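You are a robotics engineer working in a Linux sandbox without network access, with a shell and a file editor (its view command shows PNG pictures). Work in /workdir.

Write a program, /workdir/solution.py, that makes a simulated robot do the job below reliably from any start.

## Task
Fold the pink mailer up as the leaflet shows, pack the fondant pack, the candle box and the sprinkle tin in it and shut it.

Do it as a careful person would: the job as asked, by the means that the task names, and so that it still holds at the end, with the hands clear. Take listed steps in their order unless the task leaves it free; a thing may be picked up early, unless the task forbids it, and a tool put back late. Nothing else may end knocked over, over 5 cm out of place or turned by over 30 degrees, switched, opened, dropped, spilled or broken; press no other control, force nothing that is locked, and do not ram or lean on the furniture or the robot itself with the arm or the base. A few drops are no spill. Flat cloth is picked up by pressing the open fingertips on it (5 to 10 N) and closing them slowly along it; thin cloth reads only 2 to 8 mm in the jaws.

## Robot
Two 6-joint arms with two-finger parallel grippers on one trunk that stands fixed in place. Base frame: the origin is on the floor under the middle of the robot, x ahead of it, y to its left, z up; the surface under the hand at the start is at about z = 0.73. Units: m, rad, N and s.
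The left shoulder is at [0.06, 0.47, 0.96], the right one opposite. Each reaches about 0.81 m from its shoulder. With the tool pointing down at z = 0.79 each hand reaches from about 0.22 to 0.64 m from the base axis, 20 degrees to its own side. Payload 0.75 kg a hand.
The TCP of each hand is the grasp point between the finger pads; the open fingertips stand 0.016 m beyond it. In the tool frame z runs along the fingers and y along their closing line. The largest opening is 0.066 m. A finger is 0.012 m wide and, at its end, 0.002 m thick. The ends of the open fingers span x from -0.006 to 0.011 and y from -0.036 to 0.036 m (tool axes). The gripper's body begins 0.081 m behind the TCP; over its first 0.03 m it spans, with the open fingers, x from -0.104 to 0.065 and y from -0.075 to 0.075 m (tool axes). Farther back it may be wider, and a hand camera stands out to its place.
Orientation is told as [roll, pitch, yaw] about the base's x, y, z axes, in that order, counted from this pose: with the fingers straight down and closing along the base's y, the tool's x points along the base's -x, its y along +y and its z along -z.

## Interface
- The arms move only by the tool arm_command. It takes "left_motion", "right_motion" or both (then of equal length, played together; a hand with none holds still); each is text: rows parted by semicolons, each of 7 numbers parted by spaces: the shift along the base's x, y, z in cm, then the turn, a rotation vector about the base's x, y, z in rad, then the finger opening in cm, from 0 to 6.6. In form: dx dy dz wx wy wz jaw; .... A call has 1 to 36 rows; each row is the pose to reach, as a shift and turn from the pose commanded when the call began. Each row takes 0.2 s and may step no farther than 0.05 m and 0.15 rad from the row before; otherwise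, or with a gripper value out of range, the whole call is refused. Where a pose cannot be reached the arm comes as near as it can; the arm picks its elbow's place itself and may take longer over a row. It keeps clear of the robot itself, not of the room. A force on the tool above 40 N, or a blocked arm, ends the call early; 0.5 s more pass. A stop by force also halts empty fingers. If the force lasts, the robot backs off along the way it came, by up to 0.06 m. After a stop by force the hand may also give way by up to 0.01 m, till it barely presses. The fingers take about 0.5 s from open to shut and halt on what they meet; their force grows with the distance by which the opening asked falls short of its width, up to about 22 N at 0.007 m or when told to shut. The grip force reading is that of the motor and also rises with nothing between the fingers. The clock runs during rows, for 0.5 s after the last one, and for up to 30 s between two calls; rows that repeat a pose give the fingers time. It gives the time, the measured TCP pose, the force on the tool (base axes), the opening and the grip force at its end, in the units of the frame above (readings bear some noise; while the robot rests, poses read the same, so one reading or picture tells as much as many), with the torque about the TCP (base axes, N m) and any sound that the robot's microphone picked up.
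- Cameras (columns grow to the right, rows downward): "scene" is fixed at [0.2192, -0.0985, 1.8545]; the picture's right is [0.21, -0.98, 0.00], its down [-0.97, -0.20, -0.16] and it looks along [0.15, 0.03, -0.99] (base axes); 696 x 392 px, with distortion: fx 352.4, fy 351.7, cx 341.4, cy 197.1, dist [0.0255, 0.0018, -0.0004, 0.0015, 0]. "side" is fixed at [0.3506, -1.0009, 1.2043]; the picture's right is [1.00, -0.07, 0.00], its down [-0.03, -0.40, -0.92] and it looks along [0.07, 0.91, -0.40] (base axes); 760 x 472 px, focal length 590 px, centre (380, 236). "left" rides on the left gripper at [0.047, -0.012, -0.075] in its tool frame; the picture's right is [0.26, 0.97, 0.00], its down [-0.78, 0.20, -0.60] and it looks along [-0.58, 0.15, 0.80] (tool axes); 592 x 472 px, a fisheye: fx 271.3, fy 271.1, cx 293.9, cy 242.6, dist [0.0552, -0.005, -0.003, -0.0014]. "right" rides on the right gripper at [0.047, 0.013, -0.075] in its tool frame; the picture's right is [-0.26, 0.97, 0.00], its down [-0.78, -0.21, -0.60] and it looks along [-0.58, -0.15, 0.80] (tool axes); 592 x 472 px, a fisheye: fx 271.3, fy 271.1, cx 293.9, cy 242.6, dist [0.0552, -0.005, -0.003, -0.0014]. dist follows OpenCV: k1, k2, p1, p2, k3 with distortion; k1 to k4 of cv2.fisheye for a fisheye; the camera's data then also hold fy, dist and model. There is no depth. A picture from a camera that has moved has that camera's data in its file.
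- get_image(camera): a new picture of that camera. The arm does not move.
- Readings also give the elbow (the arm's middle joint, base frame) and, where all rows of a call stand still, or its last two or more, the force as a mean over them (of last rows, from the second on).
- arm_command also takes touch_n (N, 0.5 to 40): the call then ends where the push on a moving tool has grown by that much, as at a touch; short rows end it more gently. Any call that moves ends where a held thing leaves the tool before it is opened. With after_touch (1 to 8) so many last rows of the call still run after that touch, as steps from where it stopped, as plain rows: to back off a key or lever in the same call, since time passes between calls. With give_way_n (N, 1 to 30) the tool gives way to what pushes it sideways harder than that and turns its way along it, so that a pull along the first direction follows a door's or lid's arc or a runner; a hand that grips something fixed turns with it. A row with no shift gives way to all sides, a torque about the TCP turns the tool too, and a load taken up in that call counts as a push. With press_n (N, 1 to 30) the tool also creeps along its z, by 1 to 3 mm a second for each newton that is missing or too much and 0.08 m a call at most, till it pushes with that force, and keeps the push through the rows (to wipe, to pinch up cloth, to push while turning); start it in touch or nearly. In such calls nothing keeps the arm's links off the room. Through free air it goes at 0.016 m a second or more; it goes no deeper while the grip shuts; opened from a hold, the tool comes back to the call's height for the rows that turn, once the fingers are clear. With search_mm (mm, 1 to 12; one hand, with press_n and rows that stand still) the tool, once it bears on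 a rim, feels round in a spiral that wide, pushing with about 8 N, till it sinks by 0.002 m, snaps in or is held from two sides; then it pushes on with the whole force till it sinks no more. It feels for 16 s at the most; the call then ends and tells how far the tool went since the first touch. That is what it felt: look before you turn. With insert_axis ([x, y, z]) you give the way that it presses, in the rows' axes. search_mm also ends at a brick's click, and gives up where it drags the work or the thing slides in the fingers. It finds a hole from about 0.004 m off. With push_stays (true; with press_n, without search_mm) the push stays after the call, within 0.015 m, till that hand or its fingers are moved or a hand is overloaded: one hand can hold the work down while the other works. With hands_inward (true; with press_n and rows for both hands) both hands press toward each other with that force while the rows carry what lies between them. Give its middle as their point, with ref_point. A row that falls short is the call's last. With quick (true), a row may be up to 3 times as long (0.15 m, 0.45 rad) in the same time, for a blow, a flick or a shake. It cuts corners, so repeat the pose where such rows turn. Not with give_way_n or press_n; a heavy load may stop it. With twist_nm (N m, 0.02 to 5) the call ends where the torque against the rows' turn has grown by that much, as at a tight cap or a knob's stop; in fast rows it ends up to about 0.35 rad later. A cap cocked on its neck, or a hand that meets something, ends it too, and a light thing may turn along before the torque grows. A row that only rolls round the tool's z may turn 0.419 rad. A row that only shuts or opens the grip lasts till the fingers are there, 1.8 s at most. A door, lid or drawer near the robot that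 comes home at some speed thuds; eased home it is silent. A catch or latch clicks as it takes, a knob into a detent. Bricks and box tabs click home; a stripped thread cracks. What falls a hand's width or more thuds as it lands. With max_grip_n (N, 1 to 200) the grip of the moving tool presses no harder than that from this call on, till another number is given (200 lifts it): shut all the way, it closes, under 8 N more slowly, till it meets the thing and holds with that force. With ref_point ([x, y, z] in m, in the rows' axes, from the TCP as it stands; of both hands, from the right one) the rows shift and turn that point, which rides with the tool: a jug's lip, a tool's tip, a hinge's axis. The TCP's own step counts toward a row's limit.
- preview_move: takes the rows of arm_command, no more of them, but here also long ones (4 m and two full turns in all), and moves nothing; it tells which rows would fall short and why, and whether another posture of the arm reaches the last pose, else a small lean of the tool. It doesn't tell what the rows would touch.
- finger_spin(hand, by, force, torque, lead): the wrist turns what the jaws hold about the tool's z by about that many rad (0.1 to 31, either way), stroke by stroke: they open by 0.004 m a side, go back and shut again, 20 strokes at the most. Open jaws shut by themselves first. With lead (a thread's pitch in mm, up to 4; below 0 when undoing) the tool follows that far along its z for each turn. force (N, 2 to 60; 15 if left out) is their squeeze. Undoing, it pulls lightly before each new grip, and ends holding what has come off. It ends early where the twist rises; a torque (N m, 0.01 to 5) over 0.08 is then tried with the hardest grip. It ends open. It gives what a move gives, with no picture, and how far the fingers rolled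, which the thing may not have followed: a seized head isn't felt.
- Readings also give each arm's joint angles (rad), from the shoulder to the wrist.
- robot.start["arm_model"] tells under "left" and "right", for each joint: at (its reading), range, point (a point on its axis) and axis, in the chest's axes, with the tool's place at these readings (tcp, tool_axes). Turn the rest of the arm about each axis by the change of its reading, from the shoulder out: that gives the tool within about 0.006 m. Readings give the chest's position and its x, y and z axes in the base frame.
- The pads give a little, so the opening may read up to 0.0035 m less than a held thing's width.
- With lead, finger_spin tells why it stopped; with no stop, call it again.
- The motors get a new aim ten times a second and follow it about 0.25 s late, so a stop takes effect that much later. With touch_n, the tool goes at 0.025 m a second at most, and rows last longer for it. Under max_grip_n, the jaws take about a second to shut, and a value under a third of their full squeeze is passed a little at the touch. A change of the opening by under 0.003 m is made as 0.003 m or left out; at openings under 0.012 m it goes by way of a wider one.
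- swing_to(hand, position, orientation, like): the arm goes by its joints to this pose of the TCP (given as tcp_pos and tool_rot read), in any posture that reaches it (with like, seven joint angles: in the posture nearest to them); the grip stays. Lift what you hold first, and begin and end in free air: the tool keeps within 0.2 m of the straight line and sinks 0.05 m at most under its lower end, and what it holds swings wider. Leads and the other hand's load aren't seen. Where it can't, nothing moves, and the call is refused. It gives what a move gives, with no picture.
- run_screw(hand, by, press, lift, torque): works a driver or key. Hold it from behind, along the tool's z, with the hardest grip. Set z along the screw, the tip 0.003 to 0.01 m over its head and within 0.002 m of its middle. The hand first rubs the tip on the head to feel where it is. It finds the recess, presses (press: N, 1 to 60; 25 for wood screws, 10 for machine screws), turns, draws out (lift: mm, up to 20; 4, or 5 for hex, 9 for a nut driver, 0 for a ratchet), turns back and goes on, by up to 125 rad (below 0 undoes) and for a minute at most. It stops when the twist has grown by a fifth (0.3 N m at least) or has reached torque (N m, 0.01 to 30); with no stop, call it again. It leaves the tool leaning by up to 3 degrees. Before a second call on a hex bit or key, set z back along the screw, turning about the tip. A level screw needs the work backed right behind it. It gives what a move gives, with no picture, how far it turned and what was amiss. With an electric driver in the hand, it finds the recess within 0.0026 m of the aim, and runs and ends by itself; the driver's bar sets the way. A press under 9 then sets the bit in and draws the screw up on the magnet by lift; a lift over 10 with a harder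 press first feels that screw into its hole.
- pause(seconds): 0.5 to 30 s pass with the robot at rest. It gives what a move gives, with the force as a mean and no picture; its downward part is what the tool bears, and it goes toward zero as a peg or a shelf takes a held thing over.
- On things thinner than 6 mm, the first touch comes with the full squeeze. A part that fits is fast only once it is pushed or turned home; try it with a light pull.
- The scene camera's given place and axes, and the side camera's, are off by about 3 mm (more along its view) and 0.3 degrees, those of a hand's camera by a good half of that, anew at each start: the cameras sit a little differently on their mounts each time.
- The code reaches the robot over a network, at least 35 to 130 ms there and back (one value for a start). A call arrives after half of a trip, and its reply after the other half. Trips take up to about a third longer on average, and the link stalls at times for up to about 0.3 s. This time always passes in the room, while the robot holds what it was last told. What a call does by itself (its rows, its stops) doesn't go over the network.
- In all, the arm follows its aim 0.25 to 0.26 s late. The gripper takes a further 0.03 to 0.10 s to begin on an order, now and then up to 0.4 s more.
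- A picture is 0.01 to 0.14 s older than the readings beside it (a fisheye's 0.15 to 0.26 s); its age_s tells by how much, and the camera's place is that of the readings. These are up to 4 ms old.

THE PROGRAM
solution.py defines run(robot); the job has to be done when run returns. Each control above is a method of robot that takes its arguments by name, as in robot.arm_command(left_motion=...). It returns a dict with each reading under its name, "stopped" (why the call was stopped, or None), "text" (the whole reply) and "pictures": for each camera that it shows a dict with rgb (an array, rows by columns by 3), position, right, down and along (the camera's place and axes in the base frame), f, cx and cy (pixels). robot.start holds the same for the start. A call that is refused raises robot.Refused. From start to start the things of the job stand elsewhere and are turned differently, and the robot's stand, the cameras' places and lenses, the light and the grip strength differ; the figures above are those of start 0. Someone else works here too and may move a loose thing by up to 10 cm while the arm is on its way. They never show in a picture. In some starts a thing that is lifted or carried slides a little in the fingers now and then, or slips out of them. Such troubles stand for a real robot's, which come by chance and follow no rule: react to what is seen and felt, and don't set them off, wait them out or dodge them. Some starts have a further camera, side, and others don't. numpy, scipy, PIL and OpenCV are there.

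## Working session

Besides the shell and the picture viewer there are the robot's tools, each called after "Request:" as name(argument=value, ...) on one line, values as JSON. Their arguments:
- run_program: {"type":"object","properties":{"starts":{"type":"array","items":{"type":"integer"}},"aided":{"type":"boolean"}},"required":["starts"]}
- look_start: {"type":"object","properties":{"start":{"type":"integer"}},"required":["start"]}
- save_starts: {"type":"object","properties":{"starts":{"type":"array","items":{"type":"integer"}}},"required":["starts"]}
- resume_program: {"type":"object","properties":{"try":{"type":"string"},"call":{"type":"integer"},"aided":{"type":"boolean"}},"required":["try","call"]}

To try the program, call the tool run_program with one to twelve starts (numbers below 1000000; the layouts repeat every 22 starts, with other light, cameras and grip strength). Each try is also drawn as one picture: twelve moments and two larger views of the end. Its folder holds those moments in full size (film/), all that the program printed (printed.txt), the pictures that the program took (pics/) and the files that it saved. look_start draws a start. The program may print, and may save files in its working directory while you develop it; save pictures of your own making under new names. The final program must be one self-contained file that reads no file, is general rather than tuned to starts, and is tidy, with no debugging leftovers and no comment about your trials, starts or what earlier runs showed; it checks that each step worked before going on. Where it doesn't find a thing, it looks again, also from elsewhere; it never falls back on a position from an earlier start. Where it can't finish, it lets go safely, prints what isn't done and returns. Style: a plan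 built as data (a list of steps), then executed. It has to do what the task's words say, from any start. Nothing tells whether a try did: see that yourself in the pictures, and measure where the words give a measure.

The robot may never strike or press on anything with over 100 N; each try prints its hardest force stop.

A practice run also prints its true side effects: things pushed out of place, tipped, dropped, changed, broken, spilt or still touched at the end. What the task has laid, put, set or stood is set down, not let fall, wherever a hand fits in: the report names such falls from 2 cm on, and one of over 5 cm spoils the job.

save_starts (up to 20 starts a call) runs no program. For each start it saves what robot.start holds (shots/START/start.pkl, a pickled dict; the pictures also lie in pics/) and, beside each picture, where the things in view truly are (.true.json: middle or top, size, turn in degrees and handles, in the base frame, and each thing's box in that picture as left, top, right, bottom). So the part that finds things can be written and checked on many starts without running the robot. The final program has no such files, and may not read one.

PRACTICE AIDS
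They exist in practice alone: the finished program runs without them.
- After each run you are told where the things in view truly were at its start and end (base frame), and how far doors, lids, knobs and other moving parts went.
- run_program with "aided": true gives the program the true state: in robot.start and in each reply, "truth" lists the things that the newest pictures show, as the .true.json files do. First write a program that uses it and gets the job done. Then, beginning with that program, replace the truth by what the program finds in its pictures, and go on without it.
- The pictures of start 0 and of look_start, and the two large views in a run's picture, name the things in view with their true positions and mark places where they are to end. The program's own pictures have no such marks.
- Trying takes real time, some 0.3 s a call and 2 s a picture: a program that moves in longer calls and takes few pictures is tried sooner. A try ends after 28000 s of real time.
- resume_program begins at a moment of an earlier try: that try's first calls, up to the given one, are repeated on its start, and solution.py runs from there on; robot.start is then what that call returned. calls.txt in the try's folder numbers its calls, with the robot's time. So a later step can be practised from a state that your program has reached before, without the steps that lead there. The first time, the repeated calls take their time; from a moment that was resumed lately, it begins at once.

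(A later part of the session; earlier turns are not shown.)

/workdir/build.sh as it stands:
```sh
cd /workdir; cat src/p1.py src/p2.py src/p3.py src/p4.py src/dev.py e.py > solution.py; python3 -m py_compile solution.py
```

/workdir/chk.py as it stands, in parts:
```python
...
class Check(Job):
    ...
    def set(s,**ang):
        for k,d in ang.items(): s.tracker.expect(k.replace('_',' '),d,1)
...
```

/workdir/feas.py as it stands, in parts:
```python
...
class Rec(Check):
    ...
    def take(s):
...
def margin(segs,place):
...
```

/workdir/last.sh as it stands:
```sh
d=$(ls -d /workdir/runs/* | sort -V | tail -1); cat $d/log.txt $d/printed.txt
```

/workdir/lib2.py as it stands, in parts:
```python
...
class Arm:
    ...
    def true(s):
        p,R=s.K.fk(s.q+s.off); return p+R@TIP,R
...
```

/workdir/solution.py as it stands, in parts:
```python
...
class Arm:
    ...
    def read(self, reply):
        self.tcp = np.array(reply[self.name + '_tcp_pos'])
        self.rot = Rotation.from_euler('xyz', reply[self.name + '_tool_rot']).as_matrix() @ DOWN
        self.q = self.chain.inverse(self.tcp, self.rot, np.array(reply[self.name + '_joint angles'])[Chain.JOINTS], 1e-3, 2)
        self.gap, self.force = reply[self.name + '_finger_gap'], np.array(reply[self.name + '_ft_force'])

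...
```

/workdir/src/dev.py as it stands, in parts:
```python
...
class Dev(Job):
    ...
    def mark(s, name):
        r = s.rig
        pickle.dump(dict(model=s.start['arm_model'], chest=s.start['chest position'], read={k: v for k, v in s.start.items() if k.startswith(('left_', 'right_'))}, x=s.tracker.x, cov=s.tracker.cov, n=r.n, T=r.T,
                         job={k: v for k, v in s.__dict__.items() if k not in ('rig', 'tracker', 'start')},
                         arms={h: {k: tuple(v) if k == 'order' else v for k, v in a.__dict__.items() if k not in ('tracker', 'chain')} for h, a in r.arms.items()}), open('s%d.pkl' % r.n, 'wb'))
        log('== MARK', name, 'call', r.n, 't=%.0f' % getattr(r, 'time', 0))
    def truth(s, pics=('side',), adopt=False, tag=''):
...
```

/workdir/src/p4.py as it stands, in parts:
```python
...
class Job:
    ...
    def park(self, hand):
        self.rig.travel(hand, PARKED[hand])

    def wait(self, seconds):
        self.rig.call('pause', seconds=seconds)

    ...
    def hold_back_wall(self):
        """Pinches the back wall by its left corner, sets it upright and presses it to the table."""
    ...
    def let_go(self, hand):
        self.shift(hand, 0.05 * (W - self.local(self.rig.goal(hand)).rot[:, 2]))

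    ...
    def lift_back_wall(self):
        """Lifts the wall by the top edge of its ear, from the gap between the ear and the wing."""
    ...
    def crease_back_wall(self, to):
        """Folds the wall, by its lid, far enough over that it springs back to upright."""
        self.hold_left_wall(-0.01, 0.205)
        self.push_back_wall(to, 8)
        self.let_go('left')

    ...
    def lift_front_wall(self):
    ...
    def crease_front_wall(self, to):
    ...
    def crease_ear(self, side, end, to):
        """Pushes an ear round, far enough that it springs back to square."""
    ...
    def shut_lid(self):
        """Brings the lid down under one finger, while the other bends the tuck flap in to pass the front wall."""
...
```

View /workdir/v/a.png

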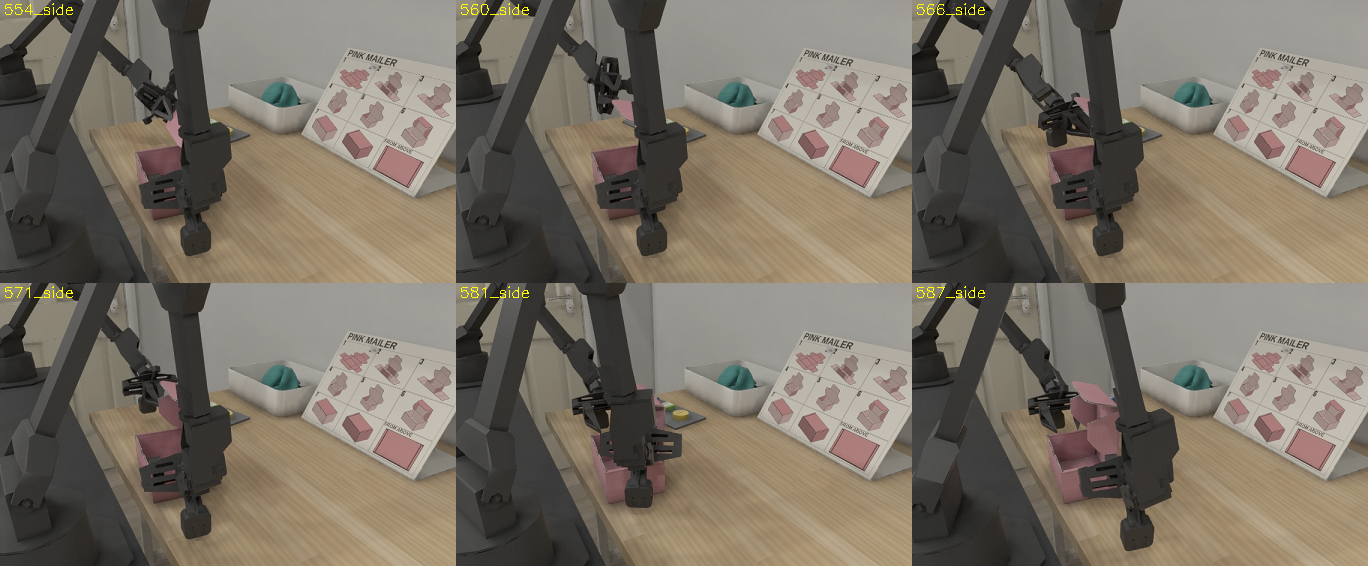

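```bash
cd /workdir
cat > e.py <<'E'
STATE = '048_start4/s526.pkl'
def script(j):
    j.rig.verbose = False; j.watch = ('lid', 'tuck', 'left wing', 'right wing'); j.fine = True; j.boxed = 1
    j.shut_lid(); j.truth(('side', 'scene', 'left')); j.mark('shut')
    j.wait(20); j.let_go('left'); j.park('left'); j.park('right'); j.truth(('side', 'scene'))
E
sh build.sh
```

```text
(no output)
```

Request:
resume_program(try="048_start4", call=526, aided=true)

```text
start 4: the program ran to its end; ended at 1013 s after 25 calls; force stops 0; side effects: none; picture: runs/049_start4/film.png
truly, at the start (base frame, m): pink mailer middle [0.371, -0.265, 0.731], turned -89.0 degrees; fondant pack middle [0.588, 0.151, 0.746], turned 8.0 degrees; pink mailer inside top [0.375, -0.265, 0.733], turned -89.0 degrees; candle box middle [0.568, 0.239, 0.746], turned 17.0 degrees; sprinkle tin middle [0.609, 0.063, 0.746], turned 13.0 degrees; pink mailer back wall middle [0.467, -0.263, 0.731], turned to 0.0 degrees (shut 90.0, open 0.0); pink mailer left outer wall middle [0.369, -0.135, 0.731], turned to -0.0 degrees (shut 90.0, open 0.0); pink mailer left back ear middle [0.463, -0.147, 0.731], turned to 0.0 degrees (shut 90.0, open 0.0); pink mailer left wall top middle [0.368, -0.095, 0.731], turned to 0.0 degrees (shut 90.0, open 0.0); pink mailer front wall middle [0.276, -0.267, 0.731], turned to -0.0 degrees (shut 90.0, open 0.0); pink mailer left front ear middle [0.275, -0.151, 0.731], turned to -0.0 degrees (shut 90.0, open 0.0); pink mailer left inner wall middle [0.367, -0.056, 0.731], turned to 0.0 degrees (shut 90.0, open 0.0); pink mailer lid middle [0.561, -0.261, 0.731], turned to 0.0 degrees (shut 90.0, open 0.0); pink mailer left lid wing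 middle [0.558, -0.152, 0.731], turned to 0.0 degrees (shut 90.0, open 0.0); pink mailer right back ear middle [0.468, -0.379, 0.731], turned to 0.0 degrees (shut 90.0, open 0.0); pink mailer right outer wall middle [0.374, -0.395, 0.731], turned to 0.0 degrees (shut 90.0, open 0.0)
truly, at the end (base frame, m): fondant pack middle [0.588, 0.151, 0.746], turned 8.0 degrees; candle box middle [0.568, 0.239, 0.746], turned 17.0 degrees; sprinkle tin middle [0.609, 0.063, 0.746], turned 13.0 degrees; pink mailer right wall top middle [0.323, -0.266, 0.804], turned to 94.0 degrees (shut 90.0, open 0.0); pink mailer right outer wall middle [0.322, -0.269, 0.768], turned to 89.6 degrees (shut 90.0, open 0.0); pink mailer right inner wall middle [0.323, -0.262, 0.768], turned to 85.4 degrees (shut 90.0, open 0.0); pink mailer right lid wing middle [0.326, -0.256, 0.775], turned to 94.3 degrees (shut 90.0, open 0.0); pink mailer left wall top middle [0.347, -0.087, 0.805], turned to 81.4 degrees (shut 90.0, open 0.0); pink mailer left outer wall middle [0.347, -0.084, 0.768], turned to 89.7 degrees (shut 90.0, open 0.0); pink mailer lid middle [0.335, -0.176, 0.802], turned to 91.0 degrees (shut 90.0, open 0.0); pink mailer left inner wall middle [0.346, -0.091, 0.77], turned to 98.0 degrees (shut 90.0, open 0.0); pink mailer left lid wing middle [0.347, -0.096, 0.775], turned to 91.4 degrees (shut 90.0, open 0.0); pink mailer tuck flap middle [0.279, -0.169, 0.767], turned to 88.7 degrees (shut 90.0, open 0.0); pink mailer front wall middle [0.276, -0.168, 0.768], turned to 89.3 degrees (shut 90.0, open 0.0); pink mailer back wall middle [0.393, -0.184, 0.768], turned to 91.0 degrees (shut 90.0, open 0.0); goods board middle [0.588, 0.151, 0.734], turned 13.0 degrees
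truly, parts that move: pink mailer back wall turns from 90 (shut) to 0 (open) degrees: 0 at the start, 0 to 91 on the way, 91 at the end; pink mailer left outer wall turns from 90 (shut) to 0 (open) degrees: -0 at the start, -0 to 90.4 on the way, 89.7 at the end; pink mailer left back ear turns from 90 (shut) to 0 (open) degrees: 0 at the start, 0 to 0 on the way, 0 at the end; pink mailer left wall top turns from 90 (shut) to 0 (open) degrees: 0 at the start, 0 to 81.4 on the way, 81.4 at the end; pink mailer front wall turns from 90 (shut) to 0 (open) degrees: -0 at the start, -0 to 89.5 on the way, 89.3 at the end; pink mailer left front ear turns from 90 (shut) to 0 (open) degrees: -0 at the start, -0 to 90.3 on the way, 90.3 at the end; pink mailer left inner wall turns from 90 (shut) to 0 (open) degrees: 0 at the start, 0 to 98.1 on the way, 98 at the end; pink mailer lid turns from 90 (shut) to 0 (open) degrees: 0 at the start, -3 to 91.3 on the way, 91 at the end
```

```bash
cd /workdir && sh last.sh; I=-6: python3 mont.py side 3 1.2 60 110 420 400
```

```text
   look right 94/99  lid -2/-1 tuck 78/76 lw 91/91 rw 92/95
   TRUE@probe (0.335 -0.176 -8)  lid=43.9 tuck=117.2 lw=91.4 rw=94.3
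    r [-18. -29. 128.] err [-1.6  1.2  2.8] F [4. 6. 1.] gap 36.9 grip 0.7
   TRUE@probe (0.335 -0.176 -8)  lid=61.8 tuck=119.4 lw=91.4 rw=94.3
    r [-28. -28. 102.] err [0.1 1.6 2.6] F [2. 2. 5.] gap 37.6 grip 3.3
   TRUE@probe (0.335 -0.176 -8)  lid=89.6 tuck=90.1 lw=91.4 rw=94.3
    r [-52. -33.  75.] err [ 1.1 -2.6 -2. ] F [ 1. -4.  4.] gap 65.7 grip 0.9
   TRUE@wait (0.335 -0.176 -8)  lid=91.3 tuck=88.4 lw=91.4 rw=94.3
   TRUE (0.335 -0.176 -8)  lid=91.2 tuck=88.4 lw=91.4 rw=94.3
== MARK shut call 544 t=980
   TRUE@wait (0.335 -0.176 -8)  lid=91.0 tuck=88.6 lw=91.4 rw=94.3
   TRUE (0.335 -0.176 -8)  lid=91.0 tuck=88.7 lw=91.4 rw=94.3
/workdir/runs/049_start4 (696, 1296, 3)
```

View /workdir/v/a.png

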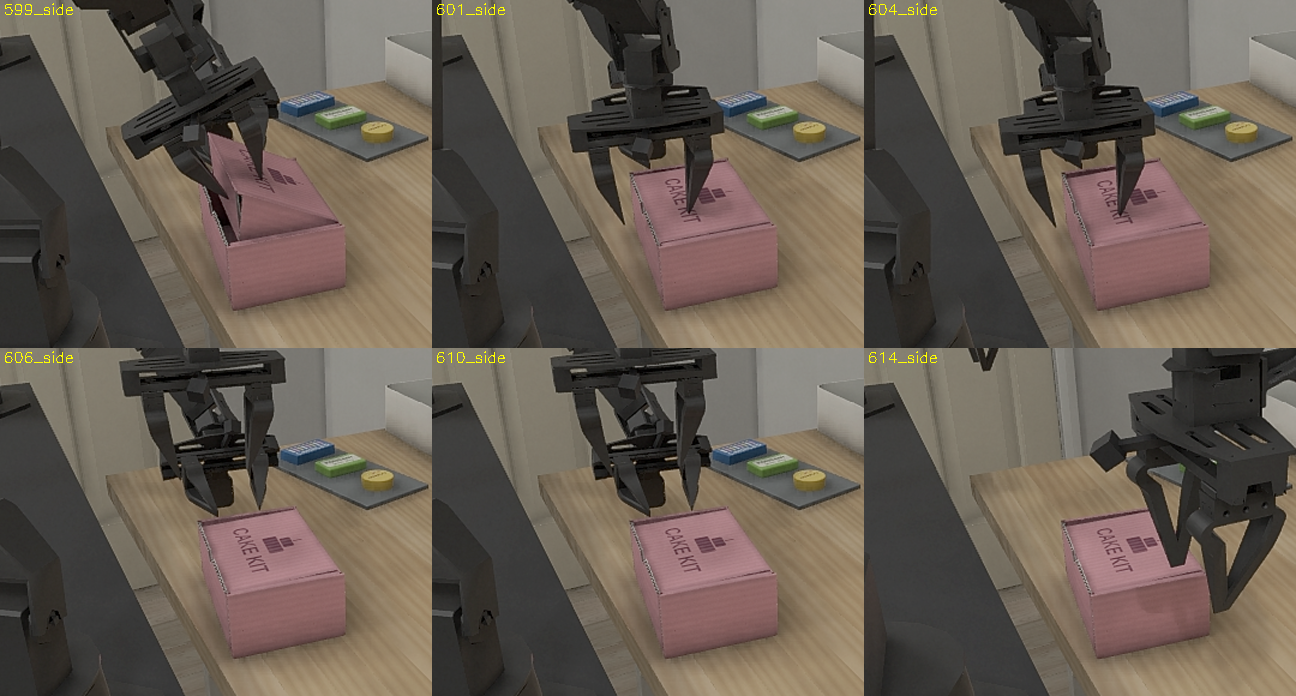

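```bash
cd /workdir
grep -n "def push_back_wall" -A32 runs/040_start4/solution.py runs/039_start4/solution.py | head -60; grep -c push_back_wall src/p4.py; grep -n "def crease_back_wall" -A30 runs/040_start4/solution.py
```

```text
1
860:    def crease_back_wall(self, to):
861-        """Folds the wall, by its lid, far enough over that it springs back to upright."""
862-        def at(degrees, clear=0.0):
863-            folds = {'back': degrees, 'lid': 0, 'tuck': 0}
864-            if degrees <= 105:
865-                point = self.spot('tuck', 0.314, 0.02, 0, folds) + vec(0.011 + clear, 0, -0.02)
866-            else:
867-                point = self.spot('tuck', ramp(degrees, (108, 0.294), (128, 0.19), (140, 0.16)), 0.02, -0.005 - clear, folds)
868-            wrist = unit(lean(-U - V, ramp(degrees, (35, 27), (80, 0))) + ramp(degrees, (95, 0), (125, 0.35), (160, 0)) * U)
869-            return self.tag(pose(point, wrist, -U, 0, (clear == 0) * ramp(degrees, (120, 0), (140, -3)) * W), back=degrees)
870-
871-        self.hold_left_wall(-0.01, 0.205)
872-        now = self.tracker.angle('back') + 0.7 * self.tracker.angle('lid')
873-        first = at(now, 0.02)
874-        self.travel('right', first._replace(tip=vec(0.05, -0.2, first.tip[2] + 0.06)), moved(first, 0.05 * W))
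875-        self.go('right', first, *(at(d) for d in np.linspace(now, to, 20)), pace=0.02)
876-        self.wait(8)
877-        self.go('right', *(at(d, 0.015) for d in np.linspace(to, 80, 12)), pace=0.03)
878-        self.tracker.expect('back', 0.58 * to, 6)
879-        self.tracker.loosen(0.003, 1.5, ('lid', 'tuck'), 5)
880-        self.shift('right', 0.05 * W)
881-        self.let_go('left')
882-
883-    def lift_front_wall(self):
884-        def at(point, degrees):
885-            return pose(point, lean(-U, ramp(degrees, (20, 7), (80, 12))), V, ramp(degrees, (25, OPEN), (70, 0.02)), finger=-U)
886-
887-        self.hold_left_wall(-0.005, 0.14)
888-        for _ in range(4):
889-            step = self.raise_edge('right', 'front', -0.132, 0.075, -0.007 * U, at, lambda d: ramp(d, (15, 13), (45, 9), (75, 6)), 80)
890-            self.go('right', step(65, 0.8, 2), step(55, 0.6, 1), step(44, 0.3), pace=0.004)
```

```bash
cd /workdir && grep -l "def push_back_wall" runs/*/solution.py; python3 - <<'E'
import re
s=open('src/p4.py').read(); old=open('runs/040_start4/solution.py').read()
new=old[old.index('    def crease_back_wall'):old.index('    def lift_front_wall')]
s=s[:s.index('    def crease_back_wall')]+new+s[s.index('    def lift_front_wall'):]
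open('src/p4.py','w').write(s)
E
for r in 036 038 039 040 041; do echo $r; tail -12 runs/${r}_start4/solution.py | sed -n '/^def script/,$p'; done; cat runs/040_start4/log.txt | head -40
```

```text
036
def script(j):
    j.begin(); j.rig.verbose = False; j.watch = ('back', 'front')
    j.lift_back_wall(); j.truth(); j.mark('back lifted')
    j.crease_back_wall(150); j.look('scene', 'right', 'left'); j.truth(); j.mark('back creased')
    j.lift_front_wall(); j.truth(); j.mark('front lifted')
    j.crease_front_wall(150); j.look('scene', 'right', 'left'); j.truth(); j.mark('front creased')
038
def script(j):
    j.rig.verbose = False
    j.carry(vec(.405, -.265, 0)); j.truth(); j.hold_left_wall(0, .14); j.mark('held')
    j.watch = ('right back ear', 'right front ear')
    for end in ('back', 'front'):
        j.crease_ear('right', end, 148); j.truth(); j.mark(end + ' ear')
    j.watch = ('right outer', 'right top', 'right inner')
    j.lift_inner_wall('right'); j.truth(); j.mark('inner lifted')
    j.crease_inner_wall('right'); j.truth(); j.mark('inner creased')
039
040
041
def script(j):
    j.rig.verbose = False; j.watch = ()
    j.square_back_wall(); j.truth(('side', 'scene'), adopt=True)
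    j.let_go('left'); j.park('left'); j.carry(vec(.405, -.27, 37 * DEG)); j.truth(('side', 'scene'), adopt=True); j.hold_left_wall(-.005, .14); j.mark('turned')
    for k in range(3):
        j.lift_inner_wall('right'); j.truth(adopt=True)
        if sum(j.tracker.angle('right ' + p) for p in ('outer', 'top', 'inner')) > 14: break
    j.mark('inner lifted')
    j.raise_outer_wall('right'); j.truth(adopt=True); j.mark('outer raised')
    j.roll_wall_over('right'); j.truth(); j.mark('rolled')
   look left 253/289  back 25/24
   TRUE@wait (0.364 -0.274 0)  back=138 lid=7 lbe=-6
   TRUE (0.365 -0.274 0)  
   look right 186/208  front -0/0 back 78/78
   look scene+right 496/523  front 0/0 back 75/74
   TRUE (0.400 -0.270 1)  back=74
   look left 268/294  front 0/0 back 75/74
   look right 150/193  front 0/0 back 75/74
   look right 126/173  front 0/0 back 75/74
   look right 34/117  front 75/3 back 75/74
   TRUE@wait (0.408 -0.270 2)  back=74
   look right+left+scene 591/664  front 3/3 back 74/74
   look right 148/185  front 3/3 back 74/74
   look right 130/167  front 3/3 back 74/74
   look right 107/112  front 73/72 back 74/74
   TRUE@wait (0.417 -0.268 3)  front=74 back=74
   look right+left+scene 579/642  front 41/41 back 74/74
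   TRUE (0.417 -0.268 3)  front=41 back=74
   look left 283/293  front 41/41 back 74/74
   look right 55/58  front 41/41 back 74/74
   TRUE@wait (0.418 -0.270 3)  front=143 back=74 lfe=-13 rfe=-13
   look scene+right+left 690/714  front 84/84 back 74/74
   TRUE (0.418 -0.270 3)  front=84 back=74
== MARK front creased call 184 t=334
   look right 58/63  front 84/84 back 74/74
   look right+scene 376/404  front 85/84 back 74/74
   look left 242/245  front 85/84 back 73/74
== MARK held call 197 t=352
   TRUE@wait (0.405 -0.270 10)  back=58 rbe=151
   TRUE (0.405 -0.270 10)  rbe=90
== MARK back ear call 208 t=377
   look right 128/143  front 85/84
   TRUE@wait (0.406 -0.270 10)  front=70 back=58 rfe=156 rbe=90
   look right+left 425/462  front 71/70 rfe 81/93
   TRUE (0.406 -0.270 10)  front=70 rfe=93 rbe=90
== MARK front ear call 220 t=405
   look right 117/120  front 70/70 back 58/58
   look right+scene 437/535  front 70/84 back 60/61
   look left 139/185  front 70/84 back 60/61
   look right 94/110  front 70/84
```

```bash
cd /workdir && cat > c2.py <<'E'
from feas import *
import sys,itertools
def stage(n):
    S={}
    if n=='A':
        r=Rec(); r.tracker.angle_=r.tracker.angle
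        r.hold_left_wall=lambda *a:None; r.let_go=lambda *a:None
        r.lift_back_wall(); S['lift']=r.take()[:1]; r.set(back=23); r.crease_back_wall(141); S['crease']=r.take()
    if n=='B':
        r=Rec(back=80); r.hold_left_wall=lambda *a:None; r.let_go=lambda *a:None
        r.lift_front_wall(); S['lift']=r.take()[:1]; r.set(front=42); r.crease_front_wall(146); S['crease']=r.take()
    if n=='C':
        r=Rec(back=78,front=84)
        for e in ('back','front'): r.crease_ear('right',e,150); S[e]=r.take()
    if n=='D':
        r=Rec(back=75,front=84,right_back_ear=90,right_front_ear=90)
        for k,f in (('in',r.lift_inner_wall),('raise',r.raise_outer_wall),('hb',lambda s:r.hold_back_wall()),('top',r.crease_wall_top),('roll',r.roll_wall_over)): f('right'); S[k]=r.take()
    return S
n=sys.argv[1]; S=stage(n); segs=sum(S.values(),[])
AS={'A':(-30,-15,0,15,30),'B':(-30,-15,0,15,30),'C':(-10,0,10,20,30),'D':(20,30,40,50)}[n]
print(n); XS=(.32,.35,.38,.41,.44)
for a in AS:
    for y in (-.27,-.32): print('%4d %.2f'%(a,y),' | '.join('%4.1f %-3s'%margin(segs,(x,y,a)) for x in XS))
E
(python3 c2.py A > v/A.txt; python3 c2.py C > v/C.txt) & (python3 c2.py B > v/B.txt; python3 c2.py D > v/D.txt); wait; cat v/[ABCD].txt
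```

```text
A
 -30 -0.27  3.5 rs  |  3.5 rs  |  3.0 rs  |  1.5 rr  | -9.0 rX 
 -30 -0.32  3.7 rs  |  4.3 rs  |  3.9 rs  |  3.3 rr  |  0.4 rr 
 -15 -0.27  4.6 rs  |  4.3 rs  |  2.6 rr  | -0.3 rr  | -9.0 rX 
 -15 -0.32  4.8 rs  |  5.3 rs  |  3.1 rr  |  0.2 rr  | -9.0 rX 
   0 -0.27  4.9 rr  |  2.1 rr  | -36.8 rj3 | -9.0 rX  | -9.0 rX 
   0 -0.32  5.9 rs  |  3.2 rr  |  0.2 rr  | -9.0 rX  | -9.0 rX 
  15 -0.27  2.3 rr  | -0.5 rr  | -9.0 rX  | -9.0 rX  | -9.0 rX 
  15 -0.32  4.0 rr  |  1.2 rr  | -9.0 rX  | -9.0 rX  | -9.0 rX 
  30 -0.27  0.6 rr  | -9.0 rX  | -9.0 rX  | -9.0 rX  | -9.0 rX 
  30 -0.32  2.8 rr  |  0.1 rr  | -9.0 rX  | -9.0 rX  | -9.0 rX 
B
 -30 -0.27 -1.2 rp  | -0.7 rj6 | -1.2 rj6 | -0.5 rj6 |  0.2 rj6
 -30 -0.32 -1.2 rp  | -1.4 rj6 | -0.6 rj6 |  0.1 rj6 |  0.8 rj6
 -15 -0.27 -1.2 rp  | -1.2 rp  |  1.0 rj6 |  1.7 rj6 |  2.5 rj6
 -15 -0.32 -1.2 rp  | -1.2 rp  |  1.3 rp  |  2.4 rj6 |  3.2 rj6
   0 -0.27 -1.2 rp  | -1.2 rp  | -0.5 rp  |  2.2 rp  |  2.6 rs 
   0 -0.32 -1.2 rp  | -1.2 rp  | -0.5 rp  |  1.6 rs  |  1.7 rs 
  15 -0.27 -1.2 rp  | -1.2 rp  | -1.1 rp  |  0.8 rp  |  0.9 rs 
  15 -0.32 -1.2 rp  | -1.2 rp  | -1.1 rp  |  0.0 rs  |  0.0 rs 
  30 -0.27 -1.2 rp  | -1.2 rp  | -1.2 rp  | -0.7 rs  | -0.4 rs 
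  30 -0.32 -1.2 rp  | -1.2 rp  | -1.3 rs  | -1.4 rs  | -0.9 rs 
C
 -10 -0.27 -1.2 rp  | -1.2 rp  | -1.2 rp  | -1.2 rp  |  0.9 rp 
 -10 -0.32 -1.2 rp  | -1.2 rp  | -1.2 rp  | -1.2 rp  |  0.9 rp 
   0 -0.27 -1.2 rp  | -1.2 rp  | -1.2 rp  |  1.5 rp  |  4.5 rp 
   0 -0.32 -1.2 rp  | -1.2 rp  | -1.2 rp  |  1.5 rp  |  4.5 rp 
  10 -0.27 -1.2 rp  | -0.3 rp  |  2.7 rp  |  5.0 rj2 |  2.0 rj2
  10 -0.32 -1.2 rp  | -0.3 rp  |  2.7 rp  |  3.9 rj2 |  0.3 rj2
  20 -0.27  1.1 rp  |  4.1 rp  |  3.7 rj2 | -0.3 rj2 | -9.0 rX 
  20 -0.32  1.1 rp  |  4.1 rp  |  2.7 rj2 | -2.1 rj2 | -9.0 rX 
  30 -0.27  5.3 rp  |  2.6 rj2 | -2.6 rj2 | -9.0 rX  | -9.0 rX 
  30 -0.32  5.1 rj2 |  2.0 rj2 | -4.7 rj2 | -9.0 rX  | -9.0 rX 
D
  20 -0.27 -1.7 rj6 | -1.3 rj6 | -0.9 rj6 | -0.7 rj6 | -1.2 lj2
  20 -0.32  0.0 rj6 | -0.4 lj2 | -2.2 lj2 | -5.2 lj2 | -9.5 lj2
  30 -0.27 -0.8 lp  |  0.4 lp  |  0.9 rj6 |  1.1 rj6 |  1.1 lj2
  30 -0.32 -0.8 lp  |  0.4 lp  | -0.3 lj2 | -2.0 lj2 | -4.5 lj2
  40 -0.27 -1.2 lp  | -1.2 lp  | -0.4 lp  |  0.6 lp  | -5.6 rj2
  40 -0.32 -1.2 lp  | -1.2 lp  | -0.4 lp  | -1.4 lj2 | -9.0 rX 
  50 -0.27 -1.2 lp  | -1.2 lp  | -1.9 rj2 | -9.0 rX  | -9.0 rX 
  50 -0.32 -1.2 lp  | -1.2 lp  | -6.2 rj2 | -9.0 rX  | -9.0 rX 
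```

```bash
cd /workdir && cat off.py | head -40; cat > g2.py <<'E'
from off import *
import json,glob
rows=[]
for n in range(24):
    st=pickle.load(open('shots/%d/start.pkl'%n,'rb'))
    for cam in ('scene','left'):
        rgb=st['pictures'][cam]['rgb']; hsv=cv2.cvtColor(cv2.GaussianBlur(rgb.astype(np.float32)/255,(0,0),.7),cv2.COLOR_RGB2HSV)
        d=json.load(open('shots/%d/pics/000_%s.true.json'%(n,cam))); d=d if isinstance(d,list) else d['things']; r='%2d %s'%(n,cam[0])
        for nm,(h0,h1) in (('candle box',(180,260)),('fondant pack',(65,150)),('sprinkle tin',(25,65)),('pink mailer',(15,65))):
            t=[t for t in d if t['name']==nm and 'box' in t]
            if not t: r+=' | %-17s'%'-'; continue
            x0,y0,x1,y1=t[0]['box']; k=25*(nm[0]=='p'); P=hsv[max(0,y0-k):y1+k,max(0,x0-k):x1+k].reshape(-1,3); P=P[(P[:,0]>h0)&(P[:,0]<h1)&(P[:,2]>.25)]
            if nm[0]!='p': P=P[P[:,1]>np.percentile(P[:,1],60)] if len(P)>20 else P
            r+=' | %3.0f s%.2f v%.2f'%tuple(np.median(P,0))+(' h%2.0f s%.2f'%tuple(np.percentile(P,97,0)[:2]) if nm[0]=='p' else '   ') if len(P)>5 else ' | %-17s'%'?'
        if n%2==0 or cam=='scene': print(r)
E
python3 g2.py
```

```text
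"""offline helpers"""
import pickle,json,glob,time,sys,types
exec(open('/workdir/src/p1.py').read()); exec(open('/workdir/src/p2.py').read())
np.set_printoptions(precision=1,suppress=True,linewidth=200)
def armof(o,h,model):
    a=types.SimpleNamespace(chain=Chain(model[h],vec(0,0,.96)),tcp=np.array(o[h+'_tcp_pos']),rot=Rotation.from_euler('xyz',o[h+'_tool_rot']).as_matrix()@DOWN)
    a.q=a.chain.inverse(a.tcp,a.rot,np.array(o[h+'_joint angles'])[Chain.JOINTS],1e-3,2); return a
def draw(t,v,k=2,x=None):
    px,n,j,own=t.outline(v,t.x if x is None else x); im=(255*(v.rgb[:,:,::-1]/255.)**.75).astype(np.uint8); im[v.hidden>0]//=2
    im=cv2.resize(im,None,fx=k,fy=k,interpolation=cv2.INTER_CUBIC)
    for p in px: cv2.circle(im,tuple(np.round((p+.5)*k-.5).astype(int)),1,(0,255,0),-1)
    return cv2.rotate(im,cv2.ROTATE_180) if v.chain else im
 0 s | 214 s0.41 v0.46    |  89 s0.38 v0.48    | -                 |  33 s0.36 v0.60 h35 s0.39
 0 l | 212 s0.50 v0.56    |  86 s0.45 v0.58    |  45 s0.59 v0.75    |  33 s0.36 v0.73 h35 s0.39
 1 s | 211 s0.39 v0.43    |  87 s0.37 v0.48    |  45 s0.55 v0.68    |  34 s0.35 v0.57 h36 s0.40
 2 s | 213 s0.46 v0.50    |  93 s0.39 v0.55    |  47 s0.55 v0.72    |  33 s0.31 v0.55 h37 s0.37
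 2 l | 212 s0.51 v0.56    |  86 s0.48 v0.67    |  47 s0.57 v0.84    |  34 s0.36 v0.63 h36 s0.39
 3 s | 212 s0.45 v0.44    |  89 s0.40 v0.52    |  46 s0.58 v0.62    |  33 s0.32 v0.49 h35 s0.38
 4 s | 212 s0.41 v0.42    |  87 s0.42 v0.49    |  45 s0.58 v0.70    |  30 s0.24 v0.51 h35 s0.38
 4 l | 212 s0.52 v0.46    |  92 s0.47 v0.54    |  49 s0.56 v0.66    |  37 s0.25 v0.52 h42 s0.33
 5 s | 211 s0.41 v0.43    |  87 s0.39 v0.48    |  43 s0.55 v0.67    |  32 s0.33 v0.56 h35 s0.40
 6 s | 209 s0.43 v0.35    |  89 s0.42 v0.42    |  48 s0.59 v0.59    |  37 s0.31 v0.44 h41 s0.38
 6 l | 211 s0.52 v0.50    |  87 s0.49 v0.55    |  46 s0.60 v0.68    |  35 s0.36 v0.64 h37 s0.40
 7 s | -                 |  83 s0.44 v0.42    |  45 s0.60 v0.70    |  33 s0.39 v0.47 h35 s0.43
 8 s | 213 s0.38 v0.43    |  82 s0.46 v0.47    |  44 s0.61 v0.68    |  25 s0.37 v0.66 h34 s0.42
 8 l | 211 s0.51 v0.48    |  87 s0.48 v0.54    |  47 s0.59 v0.71    |  35 s0.34 v0.61 h37 s0.38
 9 s | 212 s0.46 v0.48    |  90 s0.43 v0.47    |  47 s0.56 v0.68    |  36 s0.31 v0.55 h37 s0.35
10 s | 211 s0.48 v0.46    |  98 s0.35 v0.44    | -                 |  38 s0.28 v0.49 h42 s0.33
10 l | 213 s0.46 v0.48    |  87 s0.47 v0.51    |  46 s0.58 v0.69    |  33 s0.36 v0.66 h34 s0.40
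11 s | 212 s0.39 v0.43    |  92 s0.37 v0.55    | -                 |  35 s0.33 v0.63 h37 s0.38
12 s | 210 s0.40 v0.44    |  86 s0.40 v0.50    | -                 |  34 s0.35 v0.58 h37 s0.40
12 l | 211 s0.53 v0.49    |  84 s0.51 v0.63    |  45 s0.61 v0.73    |  33 s0.39 v0.68 h35 s0.43
13 s | 212 s0.41 v0.39    |  84 s0.46 v0.43    |  44 s0.63 v0.49    |  32 s0.39 v0.47 h35 s0.43
14 s | 213 s0.37 v0.42    |  90 s0.38 v0.42    |  46 s0.56 v0.60    |  33 s0.33 v0.48 h35 s0.37
14 l | 213 s0.49 v0.44    |  89 s0.49 v0.47    |  47 s0.58 v0.66    |  34 s0.34 v0.65 h36 s0.38
15 s | 213 s0.42 v0.42    |  85 s0.42 v0.47    |  44 s0.59 v0.68    |  31 s0.35 v0.53 h33 s0.38
16 s | 212 s0.40 v0.49    |  92 s0.35 v0.50    |  47 s0.54 v0.73    |  35 s0.29 v0.50 h37 s0.35
16 l | 212 s0.50 v0.53    |  88 s0.46 v0.58    |  47 s0.55 v0.81    |  32 s0.30 v0.52 h35 s0.34
17 s | 214 s0.45 v0.47    |  93 s0.35 v0.51    |  47 s0.55 v0.68    |  34 s0.29 v0.51 h36 s0.35
18 s | 212 s0.39 v0.44    |  81 s0.44 v0.49    |  43 s0.61 v0.69    |  28 s0.25 v0.28 h32 s0.42
18 l | 212 s0.51 v0.52    |  87 s0.51 v0.56    |  47 s0.60 v0.67    |  34 s0.36 v0.58 h36 s0.39
19 s | 211 s0.39 v0.44    |  92 s0.38 v0.47    |  47 s0.57 v0.58    |  35 s0.31 v0.46 h38 s0.36
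20 s | 214 s0.37 v0.41    |  85 s0.44 v0.35    |  45 s0.58 v0.56    |  32 s0.34 v0.54 h35 s0.39
20 l | 212 s0.57 v0.57    |  91 s0.46 v0.59    |  49 s0.56 v0.69    |  36 s0.30 v0.70 h38 s0.33
21 s | 211 s0.46 v0.41    |  86 s0.40 v0.43    | -                 |  33 s0.37 v0.52 h36 s0.42
22 s | 214 s0.35 v0.48    |  88 s0.34 v0.48    |  44 s0.55 v0.69    |  32 s0.35 v0.54 h34 s0.39
22 l | 211 s0.49 v0.58    |  91 s0.47 v0.61    |  49 s0.56 v0.71    |  37 s0.34 v0.61 h38 s0.38
23 s | 212 s0.41 v0.45    |  88 s0.41 v0.48    |  46 s0.58 v0.64    |  33 s0.32 v0.43 h36 s0.39
```

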